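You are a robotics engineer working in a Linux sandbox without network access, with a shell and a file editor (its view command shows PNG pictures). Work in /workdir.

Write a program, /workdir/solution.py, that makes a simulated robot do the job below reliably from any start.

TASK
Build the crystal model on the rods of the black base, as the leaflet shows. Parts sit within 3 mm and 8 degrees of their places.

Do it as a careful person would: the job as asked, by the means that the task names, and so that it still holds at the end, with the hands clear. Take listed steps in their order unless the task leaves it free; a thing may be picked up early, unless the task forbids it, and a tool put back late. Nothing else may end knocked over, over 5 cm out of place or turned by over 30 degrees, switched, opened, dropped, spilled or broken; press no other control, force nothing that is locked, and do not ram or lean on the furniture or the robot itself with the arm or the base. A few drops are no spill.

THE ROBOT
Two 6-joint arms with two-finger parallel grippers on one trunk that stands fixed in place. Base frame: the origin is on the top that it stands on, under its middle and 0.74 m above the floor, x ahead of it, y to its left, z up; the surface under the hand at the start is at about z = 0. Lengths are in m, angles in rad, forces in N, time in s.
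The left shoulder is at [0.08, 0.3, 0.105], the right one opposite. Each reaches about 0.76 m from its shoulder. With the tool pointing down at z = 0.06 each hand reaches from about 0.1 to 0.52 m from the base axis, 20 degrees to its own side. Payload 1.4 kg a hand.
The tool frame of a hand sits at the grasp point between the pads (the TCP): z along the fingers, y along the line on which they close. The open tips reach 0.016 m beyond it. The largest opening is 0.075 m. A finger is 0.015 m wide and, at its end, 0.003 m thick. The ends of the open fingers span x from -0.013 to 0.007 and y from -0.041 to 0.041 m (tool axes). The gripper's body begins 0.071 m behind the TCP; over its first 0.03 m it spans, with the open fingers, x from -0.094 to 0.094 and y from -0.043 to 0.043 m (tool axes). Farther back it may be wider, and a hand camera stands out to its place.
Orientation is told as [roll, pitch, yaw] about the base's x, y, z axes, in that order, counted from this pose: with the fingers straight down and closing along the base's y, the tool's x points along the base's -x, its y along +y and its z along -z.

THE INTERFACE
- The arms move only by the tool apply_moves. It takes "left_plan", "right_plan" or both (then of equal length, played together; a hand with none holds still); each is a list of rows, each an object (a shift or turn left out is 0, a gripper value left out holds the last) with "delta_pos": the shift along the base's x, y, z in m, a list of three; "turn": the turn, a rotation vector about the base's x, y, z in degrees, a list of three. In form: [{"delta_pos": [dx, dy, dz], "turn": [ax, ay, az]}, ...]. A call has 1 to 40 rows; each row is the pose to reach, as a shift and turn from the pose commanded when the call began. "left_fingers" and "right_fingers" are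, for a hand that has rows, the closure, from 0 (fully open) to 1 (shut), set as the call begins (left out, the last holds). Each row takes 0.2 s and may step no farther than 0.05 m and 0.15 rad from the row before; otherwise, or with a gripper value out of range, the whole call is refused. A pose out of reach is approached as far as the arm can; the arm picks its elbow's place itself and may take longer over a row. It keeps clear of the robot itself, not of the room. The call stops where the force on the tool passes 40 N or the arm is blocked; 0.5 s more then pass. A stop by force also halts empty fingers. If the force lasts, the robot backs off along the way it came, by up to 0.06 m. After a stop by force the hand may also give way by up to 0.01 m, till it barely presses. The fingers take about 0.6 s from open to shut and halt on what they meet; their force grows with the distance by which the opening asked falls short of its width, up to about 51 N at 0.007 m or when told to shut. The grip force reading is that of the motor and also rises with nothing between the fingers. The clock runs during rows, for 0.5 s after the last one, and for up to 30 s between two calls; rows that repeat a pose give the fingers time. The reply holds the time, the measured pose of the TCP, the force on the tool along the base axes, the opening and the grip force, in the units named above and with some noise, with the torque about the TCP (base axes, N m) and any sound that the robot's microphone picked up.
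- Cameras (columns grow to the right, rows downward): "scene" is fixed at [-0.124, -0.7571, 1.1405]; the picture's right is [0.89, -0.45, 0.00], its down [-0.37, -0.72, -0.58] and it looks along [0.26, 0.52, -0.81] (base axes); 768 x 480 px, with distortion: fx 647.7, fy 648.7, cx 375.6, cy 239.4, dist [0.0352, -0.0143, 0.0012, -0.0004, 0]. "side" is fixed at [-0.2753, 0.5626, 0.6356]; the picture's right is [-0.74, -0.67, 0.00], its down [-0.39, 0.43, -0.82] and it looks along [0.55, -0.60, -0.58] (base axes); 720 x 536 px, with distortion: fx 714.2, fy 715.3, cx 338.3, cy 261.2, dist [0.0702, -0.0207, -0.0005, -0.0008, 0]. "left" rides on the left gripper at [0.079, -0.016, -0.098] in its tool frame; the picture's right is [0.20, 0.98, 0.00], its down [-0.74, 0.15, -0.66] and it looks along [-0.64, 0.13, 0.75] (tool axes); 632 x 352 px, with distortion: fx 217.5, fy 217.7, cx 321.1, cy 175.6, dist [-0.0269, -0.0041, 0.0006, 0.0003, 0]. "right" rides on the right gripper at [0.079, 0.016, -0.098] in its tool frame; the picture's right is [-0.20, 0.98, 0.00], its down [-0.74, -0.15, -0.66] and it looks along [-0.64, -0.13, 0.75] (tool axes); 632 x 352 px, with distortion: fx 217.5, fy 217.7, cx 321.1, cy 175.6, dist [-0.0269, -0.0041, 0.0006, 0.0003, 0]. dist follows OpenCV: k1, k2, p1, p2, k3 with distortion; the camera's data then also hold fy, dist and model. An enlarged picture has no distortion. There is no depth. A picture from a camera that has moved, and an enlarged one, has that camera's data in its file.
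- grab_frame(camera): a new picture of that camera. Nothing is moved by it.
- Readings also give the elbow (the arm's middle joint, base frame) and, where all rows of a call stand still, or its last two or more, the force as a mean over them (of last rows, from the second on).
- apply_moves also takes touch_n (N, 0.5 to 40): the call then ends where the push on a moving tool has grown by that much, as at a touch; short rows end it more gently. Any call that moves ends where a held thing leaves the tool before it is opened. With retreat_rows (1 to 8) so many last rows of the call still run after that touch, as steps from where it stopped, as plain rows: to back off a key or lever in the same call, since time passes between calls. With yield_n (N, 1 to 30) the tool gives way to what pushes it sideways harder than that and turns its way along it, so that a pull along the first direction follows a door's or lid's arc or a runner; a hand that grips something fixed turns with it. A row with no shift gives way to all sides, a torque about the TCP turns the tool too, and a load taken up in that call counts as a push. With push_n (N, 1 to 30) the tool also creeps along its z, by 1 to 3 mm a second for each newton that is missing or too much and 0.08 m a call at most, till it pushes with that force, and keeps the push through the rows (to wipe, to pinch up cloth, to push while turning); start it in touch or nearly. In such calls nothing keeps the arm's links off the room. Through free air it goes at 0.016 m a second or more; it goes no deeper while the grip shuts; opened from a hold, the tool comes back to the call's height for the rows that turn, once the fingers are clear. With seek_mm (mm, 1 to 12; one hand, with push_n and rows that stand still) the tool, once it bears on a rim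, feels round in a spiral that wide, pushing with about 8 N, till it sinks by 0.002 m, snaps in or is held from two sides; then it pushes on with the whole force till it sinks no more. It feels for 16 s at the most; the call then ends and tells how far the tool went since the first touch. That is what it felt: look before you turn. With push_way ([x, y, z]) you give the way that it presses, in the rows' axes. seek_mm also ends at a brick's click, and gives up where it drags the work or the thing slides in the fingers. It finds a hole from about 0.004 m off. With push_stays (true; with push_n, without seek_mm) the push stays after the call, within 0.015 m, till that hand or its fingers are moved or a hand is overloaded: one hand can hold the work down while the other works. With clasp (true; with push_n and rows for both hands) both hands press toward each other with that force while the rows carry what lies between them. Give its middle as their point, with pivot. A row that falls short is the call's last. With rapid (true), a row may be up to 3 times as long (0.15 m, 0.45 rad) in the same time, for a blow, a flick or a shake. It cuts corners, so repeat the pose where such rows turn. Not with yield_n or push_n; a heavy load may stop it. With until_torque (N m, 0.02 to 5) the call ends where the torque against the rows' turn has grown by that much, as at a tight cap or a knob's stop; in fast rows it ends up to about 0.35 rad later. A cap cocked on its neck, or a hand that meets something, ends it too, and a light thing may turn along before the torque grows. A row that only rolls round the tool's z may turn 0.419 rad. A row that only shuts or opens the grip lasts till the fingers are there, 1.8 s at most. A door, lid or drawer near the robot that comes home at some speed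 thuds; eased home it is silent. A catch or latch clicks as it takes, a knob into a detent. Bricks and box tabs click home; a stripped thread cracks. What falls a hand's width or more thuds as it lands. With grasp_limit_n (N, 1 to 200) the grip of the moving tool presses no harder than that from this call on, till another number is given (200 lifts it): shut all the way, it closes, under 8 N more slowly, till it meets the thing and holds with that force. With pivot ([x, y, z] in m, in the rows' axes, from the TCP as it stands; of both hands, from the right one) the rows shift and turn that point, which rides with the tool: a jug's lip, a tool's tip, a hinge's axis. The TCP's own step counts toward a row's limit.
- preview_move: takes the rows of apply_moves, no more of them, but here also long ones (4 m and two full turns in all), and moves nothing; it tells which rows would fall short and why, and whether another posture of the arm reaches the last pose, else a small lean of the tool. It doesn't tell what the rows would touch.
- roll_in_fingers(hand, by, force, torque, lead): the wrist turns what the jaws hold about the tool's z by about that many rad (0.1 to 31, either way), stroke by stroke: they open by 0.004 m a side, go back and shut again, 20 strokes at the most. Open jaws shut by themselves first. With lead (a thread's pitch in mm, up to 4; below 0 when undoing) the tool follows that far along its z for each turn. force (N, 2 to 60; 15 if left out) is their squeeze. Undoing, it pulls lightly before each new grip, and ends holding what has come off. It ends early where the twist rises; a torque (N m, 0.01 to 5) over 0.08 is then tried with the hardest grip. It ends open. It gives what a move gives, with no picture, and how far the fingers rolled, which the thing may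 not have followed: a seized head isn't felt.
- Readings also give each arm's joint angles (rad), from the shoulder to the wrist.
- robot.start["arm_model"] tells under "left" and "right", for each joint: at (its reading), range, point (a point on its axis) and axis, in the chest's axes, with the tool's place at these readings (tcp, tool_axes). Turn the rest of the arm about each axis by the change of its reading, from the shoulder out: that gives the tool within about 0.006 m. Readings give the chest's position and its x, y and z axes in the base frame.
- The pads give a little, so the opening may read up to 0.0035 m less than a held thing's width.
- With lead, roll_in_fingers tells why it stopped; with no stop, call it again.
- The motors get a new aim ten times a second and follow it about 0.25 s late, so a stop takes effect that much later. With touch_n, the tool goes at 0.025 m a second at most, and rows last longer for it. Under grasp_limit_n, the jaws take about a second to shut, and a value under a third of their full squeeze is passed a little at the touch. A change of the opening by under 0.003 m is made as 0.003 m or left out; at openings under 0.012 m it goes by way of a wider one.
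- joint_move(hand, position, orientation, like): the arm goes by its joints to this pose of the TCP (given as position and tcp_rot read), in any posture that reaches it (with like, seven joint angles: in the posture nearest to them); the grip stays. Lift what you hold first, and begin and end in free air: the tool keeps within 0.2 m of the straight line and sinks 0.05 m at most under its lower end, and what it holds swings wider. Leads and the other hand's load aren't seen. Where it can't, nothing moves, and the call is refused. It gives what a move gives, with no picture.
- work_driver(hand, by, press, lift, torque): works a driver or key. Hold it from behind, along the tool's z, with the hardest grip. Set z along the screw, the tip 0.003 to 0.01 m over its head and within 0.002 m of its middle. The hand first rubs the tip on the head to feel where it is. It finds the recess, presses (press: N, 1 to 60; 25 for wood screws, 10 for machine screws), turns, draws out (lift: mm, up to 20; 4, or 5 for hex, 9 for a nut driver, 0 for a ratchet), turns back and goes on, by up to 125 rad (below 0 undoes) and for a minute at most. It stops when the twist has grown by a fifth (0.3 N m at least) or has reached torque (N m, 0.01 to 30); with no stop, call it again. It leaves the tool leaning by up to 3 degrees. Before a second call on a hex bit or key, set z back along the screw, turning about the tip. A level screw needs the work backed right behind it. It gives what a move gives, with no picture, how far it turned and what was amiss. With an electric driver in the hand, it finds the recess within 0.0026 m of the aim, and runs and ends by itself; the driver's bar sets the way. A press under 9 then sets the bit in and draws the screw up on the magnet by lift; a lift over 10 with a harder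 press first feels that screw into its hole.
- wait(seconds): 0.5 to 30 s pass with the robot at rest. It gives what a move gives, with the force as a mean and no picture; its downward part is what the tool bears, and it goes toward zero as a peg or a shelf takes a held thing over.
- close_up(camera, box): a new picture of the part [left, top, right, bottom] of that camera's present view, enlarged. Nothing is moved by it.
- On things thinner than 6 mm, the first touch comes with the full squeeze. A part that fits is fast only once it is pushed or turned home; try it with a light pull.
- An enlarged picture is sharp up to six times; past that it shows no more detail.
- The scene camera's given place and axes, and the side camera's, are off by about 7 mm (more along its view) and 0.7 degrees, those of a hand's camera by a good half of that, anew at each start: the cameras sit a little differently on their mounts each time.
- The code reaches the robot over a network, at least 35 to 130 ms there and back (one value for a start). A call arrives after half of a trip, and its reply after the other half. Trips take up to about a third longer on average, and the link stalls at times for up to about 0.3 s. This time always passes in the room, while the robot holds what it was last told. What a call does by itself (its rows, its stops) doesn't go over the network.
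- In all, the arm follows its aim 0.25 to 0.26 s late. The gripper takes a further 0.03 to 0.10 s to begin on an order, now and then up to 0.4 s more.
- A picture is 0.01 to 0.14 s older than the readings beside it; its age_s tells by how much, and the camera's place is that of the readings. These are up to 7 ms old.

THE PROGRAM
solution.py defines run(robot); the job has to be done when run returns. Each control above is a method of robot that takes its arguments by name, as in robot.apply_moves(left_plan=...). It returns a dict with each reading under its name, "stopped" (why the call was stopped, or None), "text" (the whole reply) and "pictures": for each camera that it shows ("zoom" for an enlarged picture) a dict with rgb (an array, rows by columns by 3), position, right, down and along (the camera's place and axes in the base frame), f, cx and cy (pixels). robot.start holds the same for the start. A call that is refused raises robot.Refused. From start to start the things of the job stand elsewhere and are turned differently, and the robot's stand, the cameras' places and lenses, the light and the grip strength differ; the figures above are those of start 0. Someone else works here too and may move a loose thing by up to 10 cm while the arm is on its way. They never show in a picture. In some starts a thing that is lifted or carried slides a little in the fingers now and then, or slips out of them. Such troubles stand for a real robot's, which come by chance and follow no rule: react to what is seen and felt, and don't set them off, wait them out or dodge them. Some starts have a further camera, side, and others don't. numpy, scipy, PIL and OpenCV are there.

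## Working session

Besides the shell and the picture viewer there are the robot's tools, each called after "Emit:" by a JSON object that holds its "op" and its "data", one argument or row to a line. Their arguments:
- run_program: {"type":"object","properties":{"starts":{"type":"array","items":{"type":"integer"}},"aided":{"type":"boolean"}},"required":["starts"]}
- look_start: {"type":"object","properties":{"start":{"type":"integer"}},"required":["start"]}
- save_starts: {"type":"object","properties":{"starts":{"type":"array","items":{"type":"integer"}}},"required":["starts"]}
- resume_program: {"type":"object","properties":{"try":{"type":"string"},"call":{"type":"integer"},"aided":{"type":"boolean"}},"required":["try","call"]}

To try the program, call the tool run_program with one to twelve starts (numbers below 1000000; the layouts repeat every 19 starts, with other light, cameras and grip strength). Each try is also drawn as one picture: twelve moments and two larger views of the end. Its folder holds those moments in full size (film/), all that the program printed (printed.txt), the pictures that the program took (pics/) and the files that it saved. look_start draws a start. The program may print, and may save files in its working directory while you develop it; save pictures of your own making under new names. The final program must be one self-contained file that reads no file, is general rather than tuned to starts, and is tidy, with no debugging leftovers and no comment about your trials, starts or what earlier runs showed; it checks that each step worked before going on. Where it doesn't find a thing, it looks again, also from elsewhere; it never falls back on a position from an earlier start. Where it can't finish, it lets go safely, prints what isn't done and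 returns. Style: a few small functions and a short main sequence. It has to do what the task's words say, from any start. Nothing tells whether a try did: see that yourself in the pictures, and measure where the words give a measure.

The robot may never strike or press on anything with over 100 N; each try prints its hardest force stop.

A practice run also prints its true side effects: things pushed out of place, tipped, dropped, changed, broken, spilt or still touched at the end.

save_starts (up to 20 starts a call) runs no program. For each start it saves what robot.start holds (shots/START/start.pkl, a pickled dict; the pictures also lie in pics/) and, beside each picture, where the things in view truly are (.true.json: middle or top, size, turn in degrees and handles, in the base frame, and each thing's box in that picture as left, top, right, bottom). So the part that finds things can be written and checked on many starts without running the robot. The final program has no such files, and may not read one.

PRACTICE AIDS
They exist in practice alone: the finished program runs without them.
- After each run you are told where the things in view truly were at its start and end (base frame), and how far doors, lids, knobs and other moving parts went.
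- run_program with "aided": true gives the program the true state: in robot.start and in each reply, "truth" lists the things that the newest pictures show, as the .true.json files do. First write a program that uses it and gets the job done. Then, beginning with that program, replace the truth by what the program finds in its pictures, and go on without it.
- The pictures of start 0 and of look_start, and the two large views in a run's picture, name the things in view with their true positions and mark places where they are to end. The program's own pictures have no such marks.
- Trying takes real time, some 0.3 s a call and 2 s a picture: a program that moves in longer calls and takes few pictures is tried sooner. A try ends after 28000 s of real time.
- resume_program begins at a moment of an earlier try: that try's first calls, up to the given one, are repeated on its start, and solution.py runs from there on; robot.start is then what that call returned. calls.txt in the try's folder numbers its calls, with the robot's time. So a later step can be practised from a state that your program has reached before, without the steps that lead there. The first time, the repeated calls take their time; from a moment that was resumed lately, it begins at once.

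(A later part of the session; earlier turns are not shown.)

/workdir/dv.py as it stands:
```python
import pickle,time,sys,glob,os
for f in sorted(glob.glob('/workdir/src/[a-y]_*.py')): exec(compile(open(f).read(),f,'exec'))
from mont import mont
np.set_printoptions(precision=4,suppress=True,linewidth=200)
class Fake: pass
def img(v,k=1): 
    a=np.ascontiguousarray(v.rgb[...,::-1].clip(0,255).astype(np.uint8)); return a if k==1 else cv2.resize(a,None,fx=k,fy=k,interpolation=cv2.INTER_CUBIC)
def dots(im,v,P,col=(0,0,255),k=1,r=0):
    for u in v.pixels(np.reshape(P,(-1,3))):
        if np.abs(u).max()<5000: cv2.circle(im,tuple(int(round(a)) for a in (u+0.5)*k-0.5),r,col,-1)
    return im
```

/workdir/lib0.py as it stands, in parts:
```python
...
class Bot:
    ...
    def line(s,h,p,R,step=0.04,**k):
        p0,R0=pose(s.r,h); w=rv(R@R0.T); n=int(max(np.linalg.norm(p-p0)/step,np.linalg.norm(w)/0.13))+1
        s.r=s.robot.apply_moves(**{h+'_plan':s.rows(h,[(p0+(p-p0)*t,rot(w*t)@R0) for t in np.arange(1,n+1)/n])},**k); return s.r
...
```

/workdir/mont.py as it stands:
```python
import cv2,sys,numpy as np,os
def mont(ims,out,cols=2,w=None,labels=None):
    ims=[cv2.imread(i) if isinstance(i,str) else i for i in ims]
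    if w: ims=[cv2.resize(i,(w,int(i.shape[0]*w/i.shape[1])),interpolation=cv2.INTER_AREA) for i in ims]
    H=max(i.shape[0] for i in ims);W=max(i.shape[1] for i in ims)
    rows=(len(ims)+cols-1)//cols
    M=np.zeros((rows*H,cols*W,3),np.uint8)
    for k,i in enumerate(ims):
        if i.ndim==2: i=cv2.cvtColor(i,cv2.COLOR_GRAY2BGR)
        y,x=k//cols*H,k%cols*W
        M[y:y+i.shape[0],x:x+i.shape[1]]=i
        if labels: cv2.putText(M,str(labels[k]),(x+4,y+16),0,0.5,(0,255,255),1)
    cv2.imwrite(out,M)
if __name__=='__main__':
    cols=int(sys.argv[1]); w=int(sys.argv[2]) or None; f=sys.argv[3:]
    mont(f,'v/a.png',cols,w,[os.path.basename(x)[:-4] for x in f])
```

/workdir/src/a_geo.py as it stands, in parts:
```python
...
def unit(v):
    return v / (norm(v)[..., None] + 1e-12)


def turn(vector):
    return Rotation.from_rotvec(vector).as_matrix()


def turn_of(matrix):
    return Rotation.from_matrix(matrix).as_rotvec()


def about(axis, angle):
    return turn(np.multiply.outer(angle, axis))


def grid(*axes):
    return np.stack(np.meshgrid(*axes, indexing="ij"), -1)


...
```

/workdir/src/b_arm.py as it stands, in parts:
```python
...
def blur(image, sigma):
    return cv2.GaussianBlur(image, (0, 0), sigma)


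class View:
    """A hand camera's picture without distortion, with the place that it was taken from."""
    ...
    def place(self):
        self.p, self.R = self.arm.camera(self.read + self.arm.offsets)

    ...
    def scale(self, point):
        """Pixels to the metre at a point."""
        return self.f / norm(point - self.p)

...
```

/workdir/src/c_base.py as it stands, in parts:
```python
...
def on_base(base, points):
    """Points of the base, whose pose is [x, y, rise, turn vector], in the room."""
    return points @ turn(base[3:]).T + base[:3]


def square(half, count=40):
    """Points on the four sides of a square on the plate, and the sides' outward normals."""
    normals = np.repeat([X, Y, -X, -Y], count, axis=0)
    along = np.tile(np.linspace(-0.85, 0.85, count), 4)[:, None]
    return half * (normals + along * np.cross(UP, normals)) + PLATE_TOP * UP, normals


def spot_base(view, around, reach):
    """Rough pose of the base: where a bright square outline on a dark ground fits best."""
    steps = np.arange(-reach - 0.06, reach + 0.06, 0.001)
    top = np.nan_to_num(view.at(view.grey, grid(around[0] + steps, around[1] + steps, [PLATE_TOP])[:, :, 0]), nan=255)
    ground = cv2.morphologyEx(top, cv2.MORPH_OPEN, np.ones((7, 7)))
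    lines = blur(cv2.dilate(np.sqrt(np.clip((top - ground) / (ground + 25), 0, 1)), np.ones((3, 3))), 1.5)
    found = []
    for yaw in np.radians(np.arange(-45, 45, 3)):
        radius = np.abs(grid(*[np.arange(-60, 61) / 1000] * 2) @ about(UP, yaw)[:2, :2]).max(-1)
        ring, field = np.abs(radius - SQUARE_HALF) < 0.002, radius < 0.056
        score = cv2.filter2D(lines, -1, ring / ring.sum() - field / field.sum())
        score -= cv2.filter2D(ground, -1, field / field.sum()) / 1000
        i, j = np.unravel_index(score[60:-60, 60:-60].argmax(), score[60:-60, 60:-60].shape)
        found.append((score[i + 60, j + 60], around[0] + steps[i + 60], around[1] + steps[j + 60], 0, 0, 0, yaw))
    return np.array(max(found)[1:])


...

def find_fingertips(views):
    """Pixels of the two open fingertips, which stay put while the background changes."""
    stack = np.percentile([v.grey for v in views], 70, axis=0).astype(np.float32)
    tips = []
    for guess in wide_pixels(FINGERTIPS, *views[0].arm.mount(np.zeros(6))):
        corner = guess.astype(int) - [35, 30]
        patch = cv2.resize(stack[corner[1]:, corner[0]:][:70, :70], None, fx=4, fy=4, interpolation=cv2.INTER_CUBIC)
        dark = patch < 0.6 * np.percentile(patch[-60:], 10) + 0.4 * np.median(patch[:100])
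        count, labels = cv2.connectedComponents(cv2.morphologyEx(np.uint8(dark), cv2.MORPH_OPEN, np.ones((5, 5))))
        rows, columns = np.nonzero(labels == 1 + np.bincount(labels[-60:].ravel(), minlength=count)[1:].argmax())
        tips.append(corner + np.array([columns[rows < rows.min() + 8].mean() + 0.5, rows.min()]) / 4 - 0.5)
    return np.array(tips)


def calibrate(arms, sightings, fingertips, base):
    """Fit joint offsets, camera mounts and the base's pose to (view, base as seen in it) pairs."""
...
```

View /workdir/v/a.png

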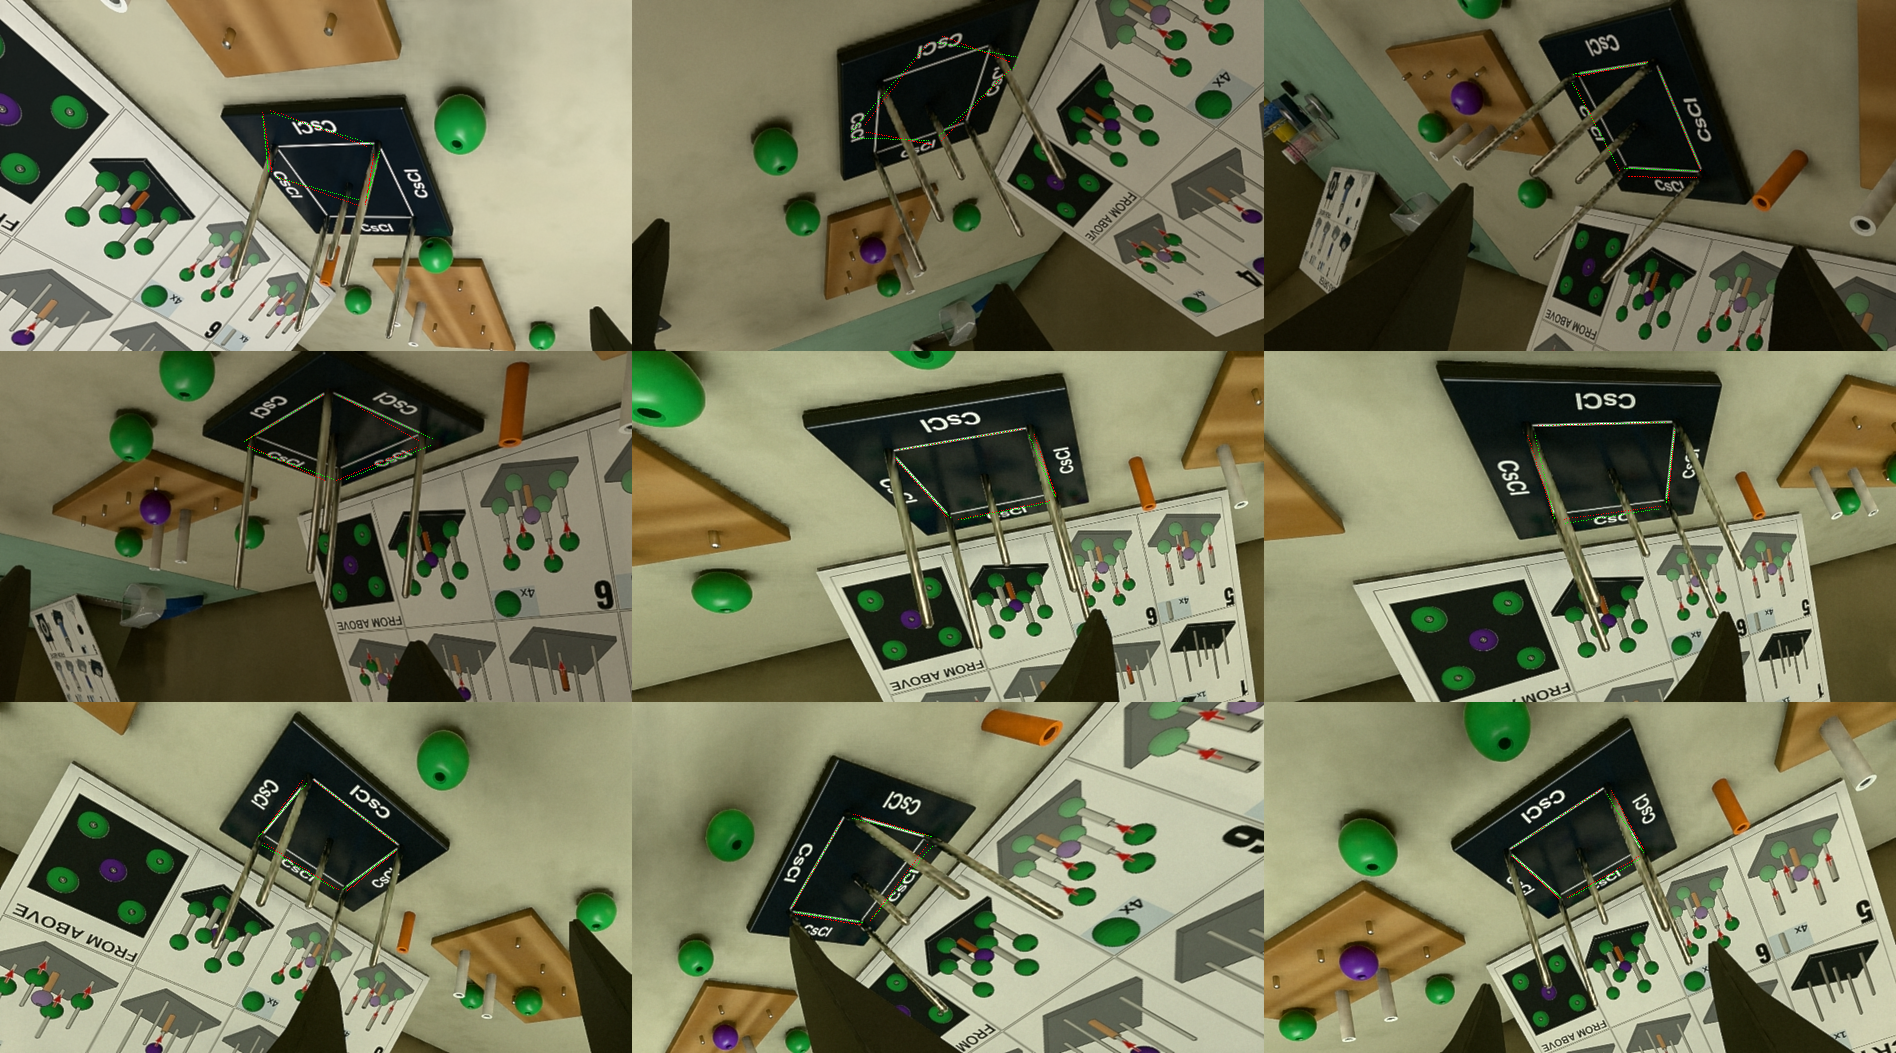

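```bash
cd /workdir && python3 - <<'E'
s=open('src/c_base.py').read()
a=s.index('def spot_base'); b=s.index('def find_fingertips')
s=s[:a]+'''def ridge(profile, width, axis):
    """How clearly each sample is a bright line on a dark ground, from 0 to 1."""
    ground = np.maximum(np.roll(profile, width, axis), np.roll(profile, -width, axis))
    return np.nan_to_num(np.clip((profile - ground) / (profile + 15), 0, 1))


def spot_base(view, around, reach):
    """Rough pose of the base: where four long bright lines make a square on a dark plate."""
    steps = np.arange(-reach - 0.09, reach + 0.09, 0.001)
    found = []
    for yaw in np.radians(np.arange(-45, 45, 3)):
        points = grid(steps, steps, [PLATE_TOP])[:, :, 0] @ about(UP, yaw).T + [*around[:2], 0]
        top = view.at(view.grey, points)
        score = -cv2.blur(np.nan_to_num(top, nan=150), (140, 140)) / 150
        for axis in 0, 1:
            lines = np.minimum(ridge(top, 3, axis), 0.3) / 0.3
            lines = cv2.blur(cv2.dilate(lines, np.ones(np.roll([2, 1], axis))), tuple(np.roll([75, 1], axis)))
            lines = blur(cv2.dilate(lines, np.ones(np.roll([7, 1], axis))), 2)
            score += np.roll(lines, 44, axis) + np.roll(lines, -44, axis)
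        inner = score[90:-90, 90:-90]
        found.append((inner.max(), *points[90:-90, 90:-90].reshape(-1, 3)[inner.argmax(), :2], 0, 0, 0, yaw))
    return np.array(max(found)[1:])


def fit_base(view, base):
    """Pose of the base from its white square, and the share of the square that was seen."""
    points, normals = square(SQUARE_HALF)
    image, start = blur(view.grey, max(0.6, 0.0004 * view.scale(base[:3]))), base
    for reach, run in (40, 25), (30, 25), (15, 9), (6, 1), (6, 1):
        shifts = np.arange(-reach - 14, reach + 15)[:, None] * 0.0002
        across = on_base(base, points[:, None] + shifts * normals[:, None])
        lines = ridge(view.at(image, across), 14, 1)[:, 14:-14]
        if run > 1:
            lines = np.vstack([cv2.blur(np.sqrt(side), (5, run)) for side in np.split(lines, 4)])
        seen = lines.max(1) > 0.08
        weights = np.clip(lines - 0.8 * lines.max(1, keepdims=True), 1e-6, None)[..., None]
        rays = unit((across[:, 14:-14] * weights).sum(1) / weights.sum(1) - view.p)[seen]

        def misses(b):
            aside = unit(np.cross(rays, np.cross(UP, normals[seen]) @ turn(b[3:]).T))
            return np.r_[((on_base(b, points[seen]) - view.p) * aside).sum(1) * 1000, (b - start) * 3]

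        fit = least_squares(misses, base, loss="cauchy", f_scale=reach / 30, x_scale=[1] * 3 + [10] * 3)
        base = fit.x
    return base, (np.abs(fit.fun[:-6]) < 0.35).sum() / len(points)


'''+s[b:]
open('src/c_base.py','w').write(s)
E
cat > chk.py <<'E'
from dv import *
ims=[]
for run,c,yaw in (('004_start24',[0.4,0.022],-4),('004_start32',[0.421,-0.09],-1)):
    L=pickle.load(open(f'runs/{run}/log.pkl','rb')); rb=Fake(); rb.start=L[0]['r']
    arms=[Arm(rb,'left',1),Arm(rb,'right',-1)]; A={a.name:a for a in arms}
    S=[];t=time.time();N=[]
    for l in L:
        if l['tag']=='calz':
            v=View(A[l['cam']],l['pic']); b=spot_base(v,np.array(c),0.06); b2,n=fit_base(v,b); S.append((v,b2)); N.append(n)
            if n<0.7: print('low',n,b,b2,np.degrees(np.arcsin(unit(v.p-b[:3])[2])).round()); ims.append(dots(dots(img(v),v,on_base(b,square(SQUARE_HALF)[0])),v,on_base(b2,square(SQUARE_HALF)[0]),(0,255,0)))
    print('t',(time.time()-t)/len(S),np.round(N,2))
    tips={a:find_fingertips([View(a,l['pic']) for l in L if l['tag']=='cal' and l['cam']==a.name][:7]) for a in arms}
    for sel in (slice(0,None),slice(0,None,3),slice(1,None,3),slice(2,None,3)):
        t=time.time()
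        for a in arms: a.offsets*=0; a.mount_error*=0
        for v,b in S: v.place()
        rel=[((b[:3]+0.1*turn(b[3:])[:,2]-v.p)@v.R,v.R.T@turn(b[3:])) for v,b in S]
        base=calibrate(arms,S[sel],tips,S[0][1]); E=[]
        for (v,b),(m,ax) in zip(S,rel):
            v.place(); E.append(np.r_[(v.p+v.R@m-base[:3]-[0,0,.1])*1000,np.degrees(turn_of(v.R@ax@about(UP,-base[5])))])
        print(base[:2],np.degrees(base[5]).round(1),'rms',np.sqrt((np.array(E)**2).mean(0)).round(2),'med',np.median(np.abs(E),0).round(2),round(time.time()-t,1))
        for a in arms: print('   ',np.degrees(a.offsets).round(1),(a.mount_error[:3]*1000).round(1),np.degrees(a.mount_error[3:]).round(1))
if ims: mont(ims[:9],'v/a.png',3,632)
E
python3 chk.py
```

```text
t 0.2007654688575051 [0.88 0.92 0.96 0.88 0.82 0.96 0.94 0.93 0.94 0.93 0.95 0.88 0.88 0.98 0.92 0.92 0.95 0.9  0.95 0.93 0.93 0.94 0.93 0.89 0.94 0.99 0.96 0.94 0.95 0.72 0.99 0.94 0.94 0.9  0.99 0.82 0.98 0.94 0.96
 0.96 0.94 0.91 0.98 0.93]
[0.3986 0.0182] -5.1 rms [2.84 2.1  2.36 0.43 0.4  0.41] med [0.71 0.74 0.52 0.14 0.14 0.13] 2.8
    [-1.2  0.1  0.  -0.3  1.3 -1.5] [-1.2  2.1  3.5] [-0.7 -0.4  0.2]
    [-0.8 -0.   0.4  1.8 -1.3 -3.4] [ 2.9  0.2 -3.7] [-0.2 -0.4  0. ]
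[0.3985 0.0176] -5.0 rms [2.92 2.41 2.26 0.5  0.41 0.43] med [0.82 0.89 0.68 0.17 0.13 0.13] 1.1
    [-1.2 -0.1  0.1 -0.3  0.9 -1.8] [-1.4  1.4  4.6] [-1.  -0.6 -0.1]
    [-0.9 -0.4  0.6  1.8 -1.1 -3. ] [ 2.2  0.4 -2.9] [-0.1 -0.3  0.2]
[0.3983 0.0187] -5.0 rms [2.82 2.17 2.48 0.45 0.46 0.41] med [0.85 0.74 0.72 0.15 0.21 0.12] 1.3
    [-1.2 -0.3  0.1 -0.2  1.2 -1.5] [-1.8  2.4  3.8] [-0.6 -0.3  0.1]
    [-0.7 -0.1  0.3  1.9 -1.3 -3.4] [ 2.3 -0.1 -3. ] [-0.2 -0.4  0.2]
[0.4021 0.0184] -5.1 rms [2.82 2.46 2.48 0.42 0.36 0.4 ] med [0.7  1.23 0.87 0.15 0.1  0.15] 1.1
    [-1.   0.4 -0.2 -0.4  1.5 -1.6] [-1.7  2.6  4.2] [-0.6 -0.4  0.1]
    [-1.   0.3 -0.   1.8 -1.3 -3.1] [ 2.1 -0.1 -3.1] [-0.2 -0.3  0.1]
low 0.5375 [ 0.3921 -0.0294  0.      0.      0.     -0.0524] [ 0.3732 -0.0039  0.0162  0.0343  0.0358 -0.0008] 28.0
low 0.60625 [ 0.399 -0.099  0.     0.     0.     0.   ] [ 0.4096 -0.0964 -0.0091 -0.0675 -0.0379 -0.0681] 39.0
low 0.56875 [ 0.396 -0.096  0.     0.     0.     0.   ] [ 0.4117 -0.0938 -0.008  -0.0775 -0.0671 -0.0824] 33.0
low 0.6 [ 0.395 -0.089  0.     0.     0.     0.   ] [ 0.4003 -0.089  -0.0022 -0.0631 -0.027  -0.0872] 29.0
low 0.56875 [ 0.389 -0.099  0.     0.     0.     0.   ] [ 0.4104 -0.095  -0.0141 -0.0883 -0.0668 -0.0804] 36.0
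low 0.69375 [ 0.404 -0.089  0.     0.     0.     0.   ] [ 0.4092 -0.0901 -0.0017  0.0157 -0.0468  0.0204] 35.0
low 0.6 [ 0.403 -0.09   0.     0.     0.     0.   ] [ 0.416  -0.0883 -0.0093 -0.0419 -0.0409 -0.0582] 40.0
t 0.17954973199150778 [0.79 0.92 0.84 0.94 0.93 0.96 0.95 0.93 0.96 0.92 0.99 0.99 0.96 0.95 0.99 0.54 0.92 0.9  0.94 0.91 0.94 0.94 0.94 0.94 0.61 0.77 0.95 0.79 0.92 0.96 0.89 0.94 0.96 0.81 0.94 0.57 0.6  0.57 0.69
 0.6  0.89 0.91 0.96 0.94]
[ 0.4278 -0.0928] -0.9 rms [8.08 9.1  5.59 1.19 1.85 1.44] med [0.89 0.76 1.67 0.35 0.27 0.11] 2.7
    [ 0.7 -0.   0.4 -1.4 -2.2 -0.9] [-12.4   0.5   9.6] [-0.2 -0.3 -0.2]
    [ 0.1 -0.5  0.1 -1.3 -1.7  0.5] [ 2.3 -6.4  0.5] [-0.3 -0.3  0.3]
[ 0.424  -0.0912] -1.1 rms [7.96 8.91 5.38 1.17 1.76 1.32] med [1.38 1.41 2.26 0.55 0.29 0.29] 1.2
    [ 0.5 -1.1  1.6 -1.6 -2.2 -1. ] [-12.7   0.6  10.3] [-0.1 -0.4 -0.3]
    [ 0.6 -1.8  1.5 -1.9 -1.5 -0.2] [ 1.4 -7.2  1. ] [-0.6 -0.1  0.3]
[ 0.4283 -0.0908] -0.5 rms [8.11 8.96 5.84 1.19 1.93 1.45] med [0.89 1.05 1.97 0.37 0.21 0.11] 1.5
    [ 0.9 -0.3  0.8 -1.4 -2.4 -0.9] [-12.8   0.1  10. ] [-0.3 -0.3 -0.3]
    [ 0.9 -0.8  0.2 -1.5 -2.2  0.3] [ 1.  -6.3  1.2] [-0.2  0.   0.4]
[ 0.4293 -0.0962] -1.0 rms [8.24 9.44 5.94 1.24 1.66 1.37] med [0.8  1.32 1.69 0.35 0.31 0.14] 1.3
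    [ 0.4  0.6 -0.4 -1.3 -2.  -0.8] [-13.    0.6  10.2] [-0.1 -0.2 -0.2]
    [-1.2 -0.5 -0.2 -1.  -0.9  1.3] [ 0.7 -7.4  0.9] [-0.6  0.2  0.2]
```

View /workdir/v/a.png

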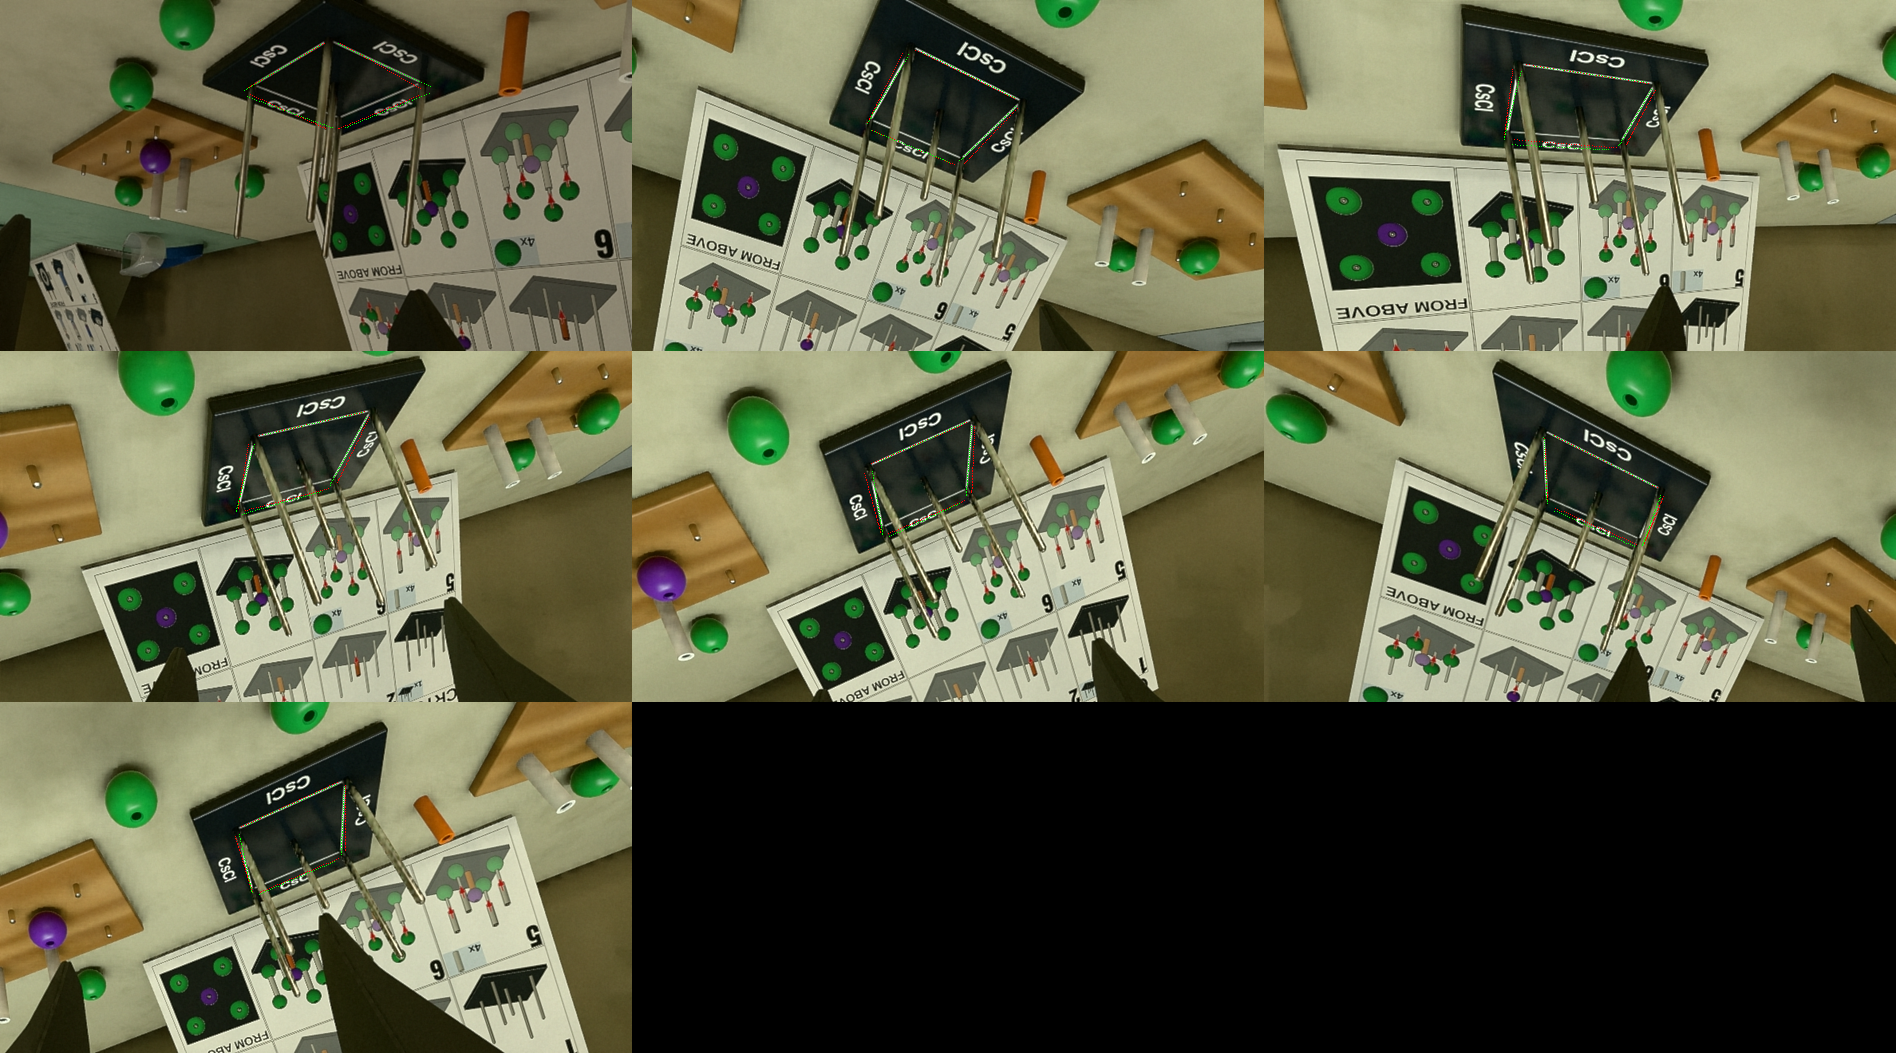

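```bash
cd /workdir && python3 - <<'E'
s=open('src/c_base.py').read()
s=s.replace('''def spot_base(view, around, reach):''','''def spot_base(view, around, reach, rise):''').replace("points = grid(steps, steps, [PLATE_TOP])[:, :, 0]","points = grid(steps, steps, [PLATE_TOP + rise])[:, :, 0]").replace("[inner.argmax(), :2], 0, 0, 0, yaw))","[inner.argmax(), :2], rise, 0, 0, yaw))")
s=s.replace('''def find_fingertips''','''def sight_base(view, around, reach, rises=(0,)):
    """The base's pose as one view shows it, or None."""
    base, share = max((fit_base(view, spot_base(view, around, reach, rise)) for rise in rises), key=lambda fit: fit[1])
    return base if share > 0.72 else None


def find_fingertips''')
open('src/c_base.py','w').write(s)
E
cat > chk.py <<'E'
from dv import *
out=[]
for run,c,yaw in (('004_start24',[0.4,0.022],-4),('004_start32',[0.421,-0.09],-1)):
    L=pickle.load(open(f'runs/{run}/log.pkl','rb')); rb=Fake(); rb.start=L[0]['r']
    arms=[Arm(rb,'left',1),Arm(rb,'right',-1)]; A={a.name:a for a in arms}
    S=[(v,sight_base(v,np.array(c),0.06,(-0.02,0,0.02))) for v in [View(A[l['cam']],l['pic']) for l in L if l['tag']=='calz']]
    print(sum(b is None for v,b in S)); S=[s for s in S if s[1] is not None]
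    tips={a:find_fingertips([View(a,l['pic']) for l in L if l['tag']=='cal' and l['cam']==a.name][:7]) for a in arms}
    rel=[((b[:3]+0.1*turn(b[3:])[:,2]-v.p)@v.R,v.R.T@turn(b[3:])) for v,b in S]
    base=calibrate(arms,S,tips,S[0][1]); E=[]
    for (v,b),(m,ax) in zip(S,rel):
        v.place(); E.append(np.r_[(v.p+v.R@m-base[:3]-[0,0,.1])*1000,np.degrees(turn_of(v.R@ax@about(UP,-base[5])))])
    print(base[:2],np.degrees(base[5]).round(1),'rms',np.sqrt((np.array(E)**2).mean(0)).round(2),'med',np.median(np.abs(E),0).round(2))
    for a in arms: print('   ',np.degrees(a.offsets).round(1),(a.mount_error[:3]*1000).round(1),np.degrees(a.mount_error[3:]).round(1))
    out.append((base,[View(A[l['cam']],l['pic']) for l in L if l['tag']=='cal']))
pickle.dump(out,open('v/cal.pkl','wb'))
E
python3 chk.py; cat > chk2.py <<'E'
from dv import *
from scipy.optimize import minimize
ims=[]
for base,V in pickle.load(open('v/cal.pkl','rb')):
    V=V[::2]
    def pts(x,u,h): 
        return grid([0],u,h)[0]@(about(UP,x[1])@about(Y,x[2])).T+[x[0],base[1],0]
    for v in V:
        g=np.log(v.grey+20); v.tex=np.tanh((blur(g,1.2)-blur(g,5))*6); v.tex[blur(v.grey,4)<0]=0
    def score(x):
        P=pts(x,np.arange(-.2,.2,.006),np.arange(.03,.25,.006)); T=np.nan_to_num([v.at(v.tex,P) for v in V]); return (T.sum(0)**2-(T**2).sum(0)).mean()
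    G=grid(np.arange(0.45,0.65,.008),np.arange(-.4,.4,.04),[0.4]).reshape(-1,3); s=np.array([score(x) for x in G]); x=G[s.argmax()]; print(x,s.max(),np.median(s))
    r=minimize(lambda x:-score(x),x,method='Nelder-Mead',options=dict(initial_simplex=x+np.vstack([np.zeros(3),np.diag([.005,.03,.05])]),xatol=1e-3,fatol=1e-2)); x=r.x; print(x,np.degrees(x[1:]),r.fun)
    P=pts(x,np.arange(-.3,.3,.001),np.arange(-.02,.35,.001)); M=np.nanmedian([v.at(v.rgb,P) for v in V],0); M=np.nan_to_num(M).transpose(1,0,2)[::-1,::-1,::-1].astype(np.uint8).copy()
    for k in range(0,600,50): cv2.line(M,(k,0),(k,8),(0,0,255))
    for k in range(0,370,50): cv2.line(M,(0,k),(8,k),(0,0,255))
    ims.append(M)
    P=grid(np.arange(-.1,.9,.002),np.arange(-.8,.8,.002),[0.])[:,:,0]; M=np.nan_to_num(np.nanmedian([v.at(v.rgb,P) for v in V],0))[::-1,::-1,::-1].astype(np.uint8).copy()
    for k in range(0,800,50): cv2.line(M,(k,0),(k,8),(0,0,255)); cv2.line(M,(0,k),(8,k),(0,0,255))
    ims.append(M)
mont(ims,'v/a.png',2)
E
python3 chk2.py 2>&1 | grep -v Warn
```

```text
0
[0.3982 0.0176] -5.2 rms [1.08 1.1  1.5  0.22 0.27 0.18] med [0.72 0.72 0.53 0.13 0.14 0.12]
    [-1.3  0.1  0.  -0.3  1.3 -1.5] [-1.2  2.1  3.5] [-0.7 -0.4  0.2]
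    [-0.8 -0.1  0.5  1.7 -1.3 -3.4] [ 3.3  0.3 -4.1] [-0.2 -0.4  0.1]
0
[ 0.4299 -0.093 ] -0.8 rms [2.1  1.67 2.43 0.35 0.38 0.19] med [0.69 0.93 1.1  0.26 0.16 0.11]
    [ 0.9  0.4 -0.2 -1.2 -2.3 -1. ] [-12.4   0.6  10. ] [-0.1 -0.4 -0.2]
    [ 0.1  0.2 -0.3 -1.3 -1.9  0.7] [ 3.5 -6.1  0.6] [-0.2 -0.7  0.3]
  P=grid(np.arange(-.1,.9,.002),np.arange(-.8,.8,.002),[0.])[:,:,0]; M=np.nan_to_num(np.nanmedian([v.at(v.rgb,P) for v in V],0))[::-1,::-1,::-1].astype(np.uint8).copy()
[ 0.554 -0.04   0.4  ] 65.00545 22.288292
[ 0.5339 -0.0186  0.5551] [-1.0632 31.803 ] -83.02001953125
[ 0.554 -0.04   0.4  ] 62.359055 20.29378
[ 0.5387 -0.0422  0.5496] [-2.4193 31.4894] -79.51372528076172
```

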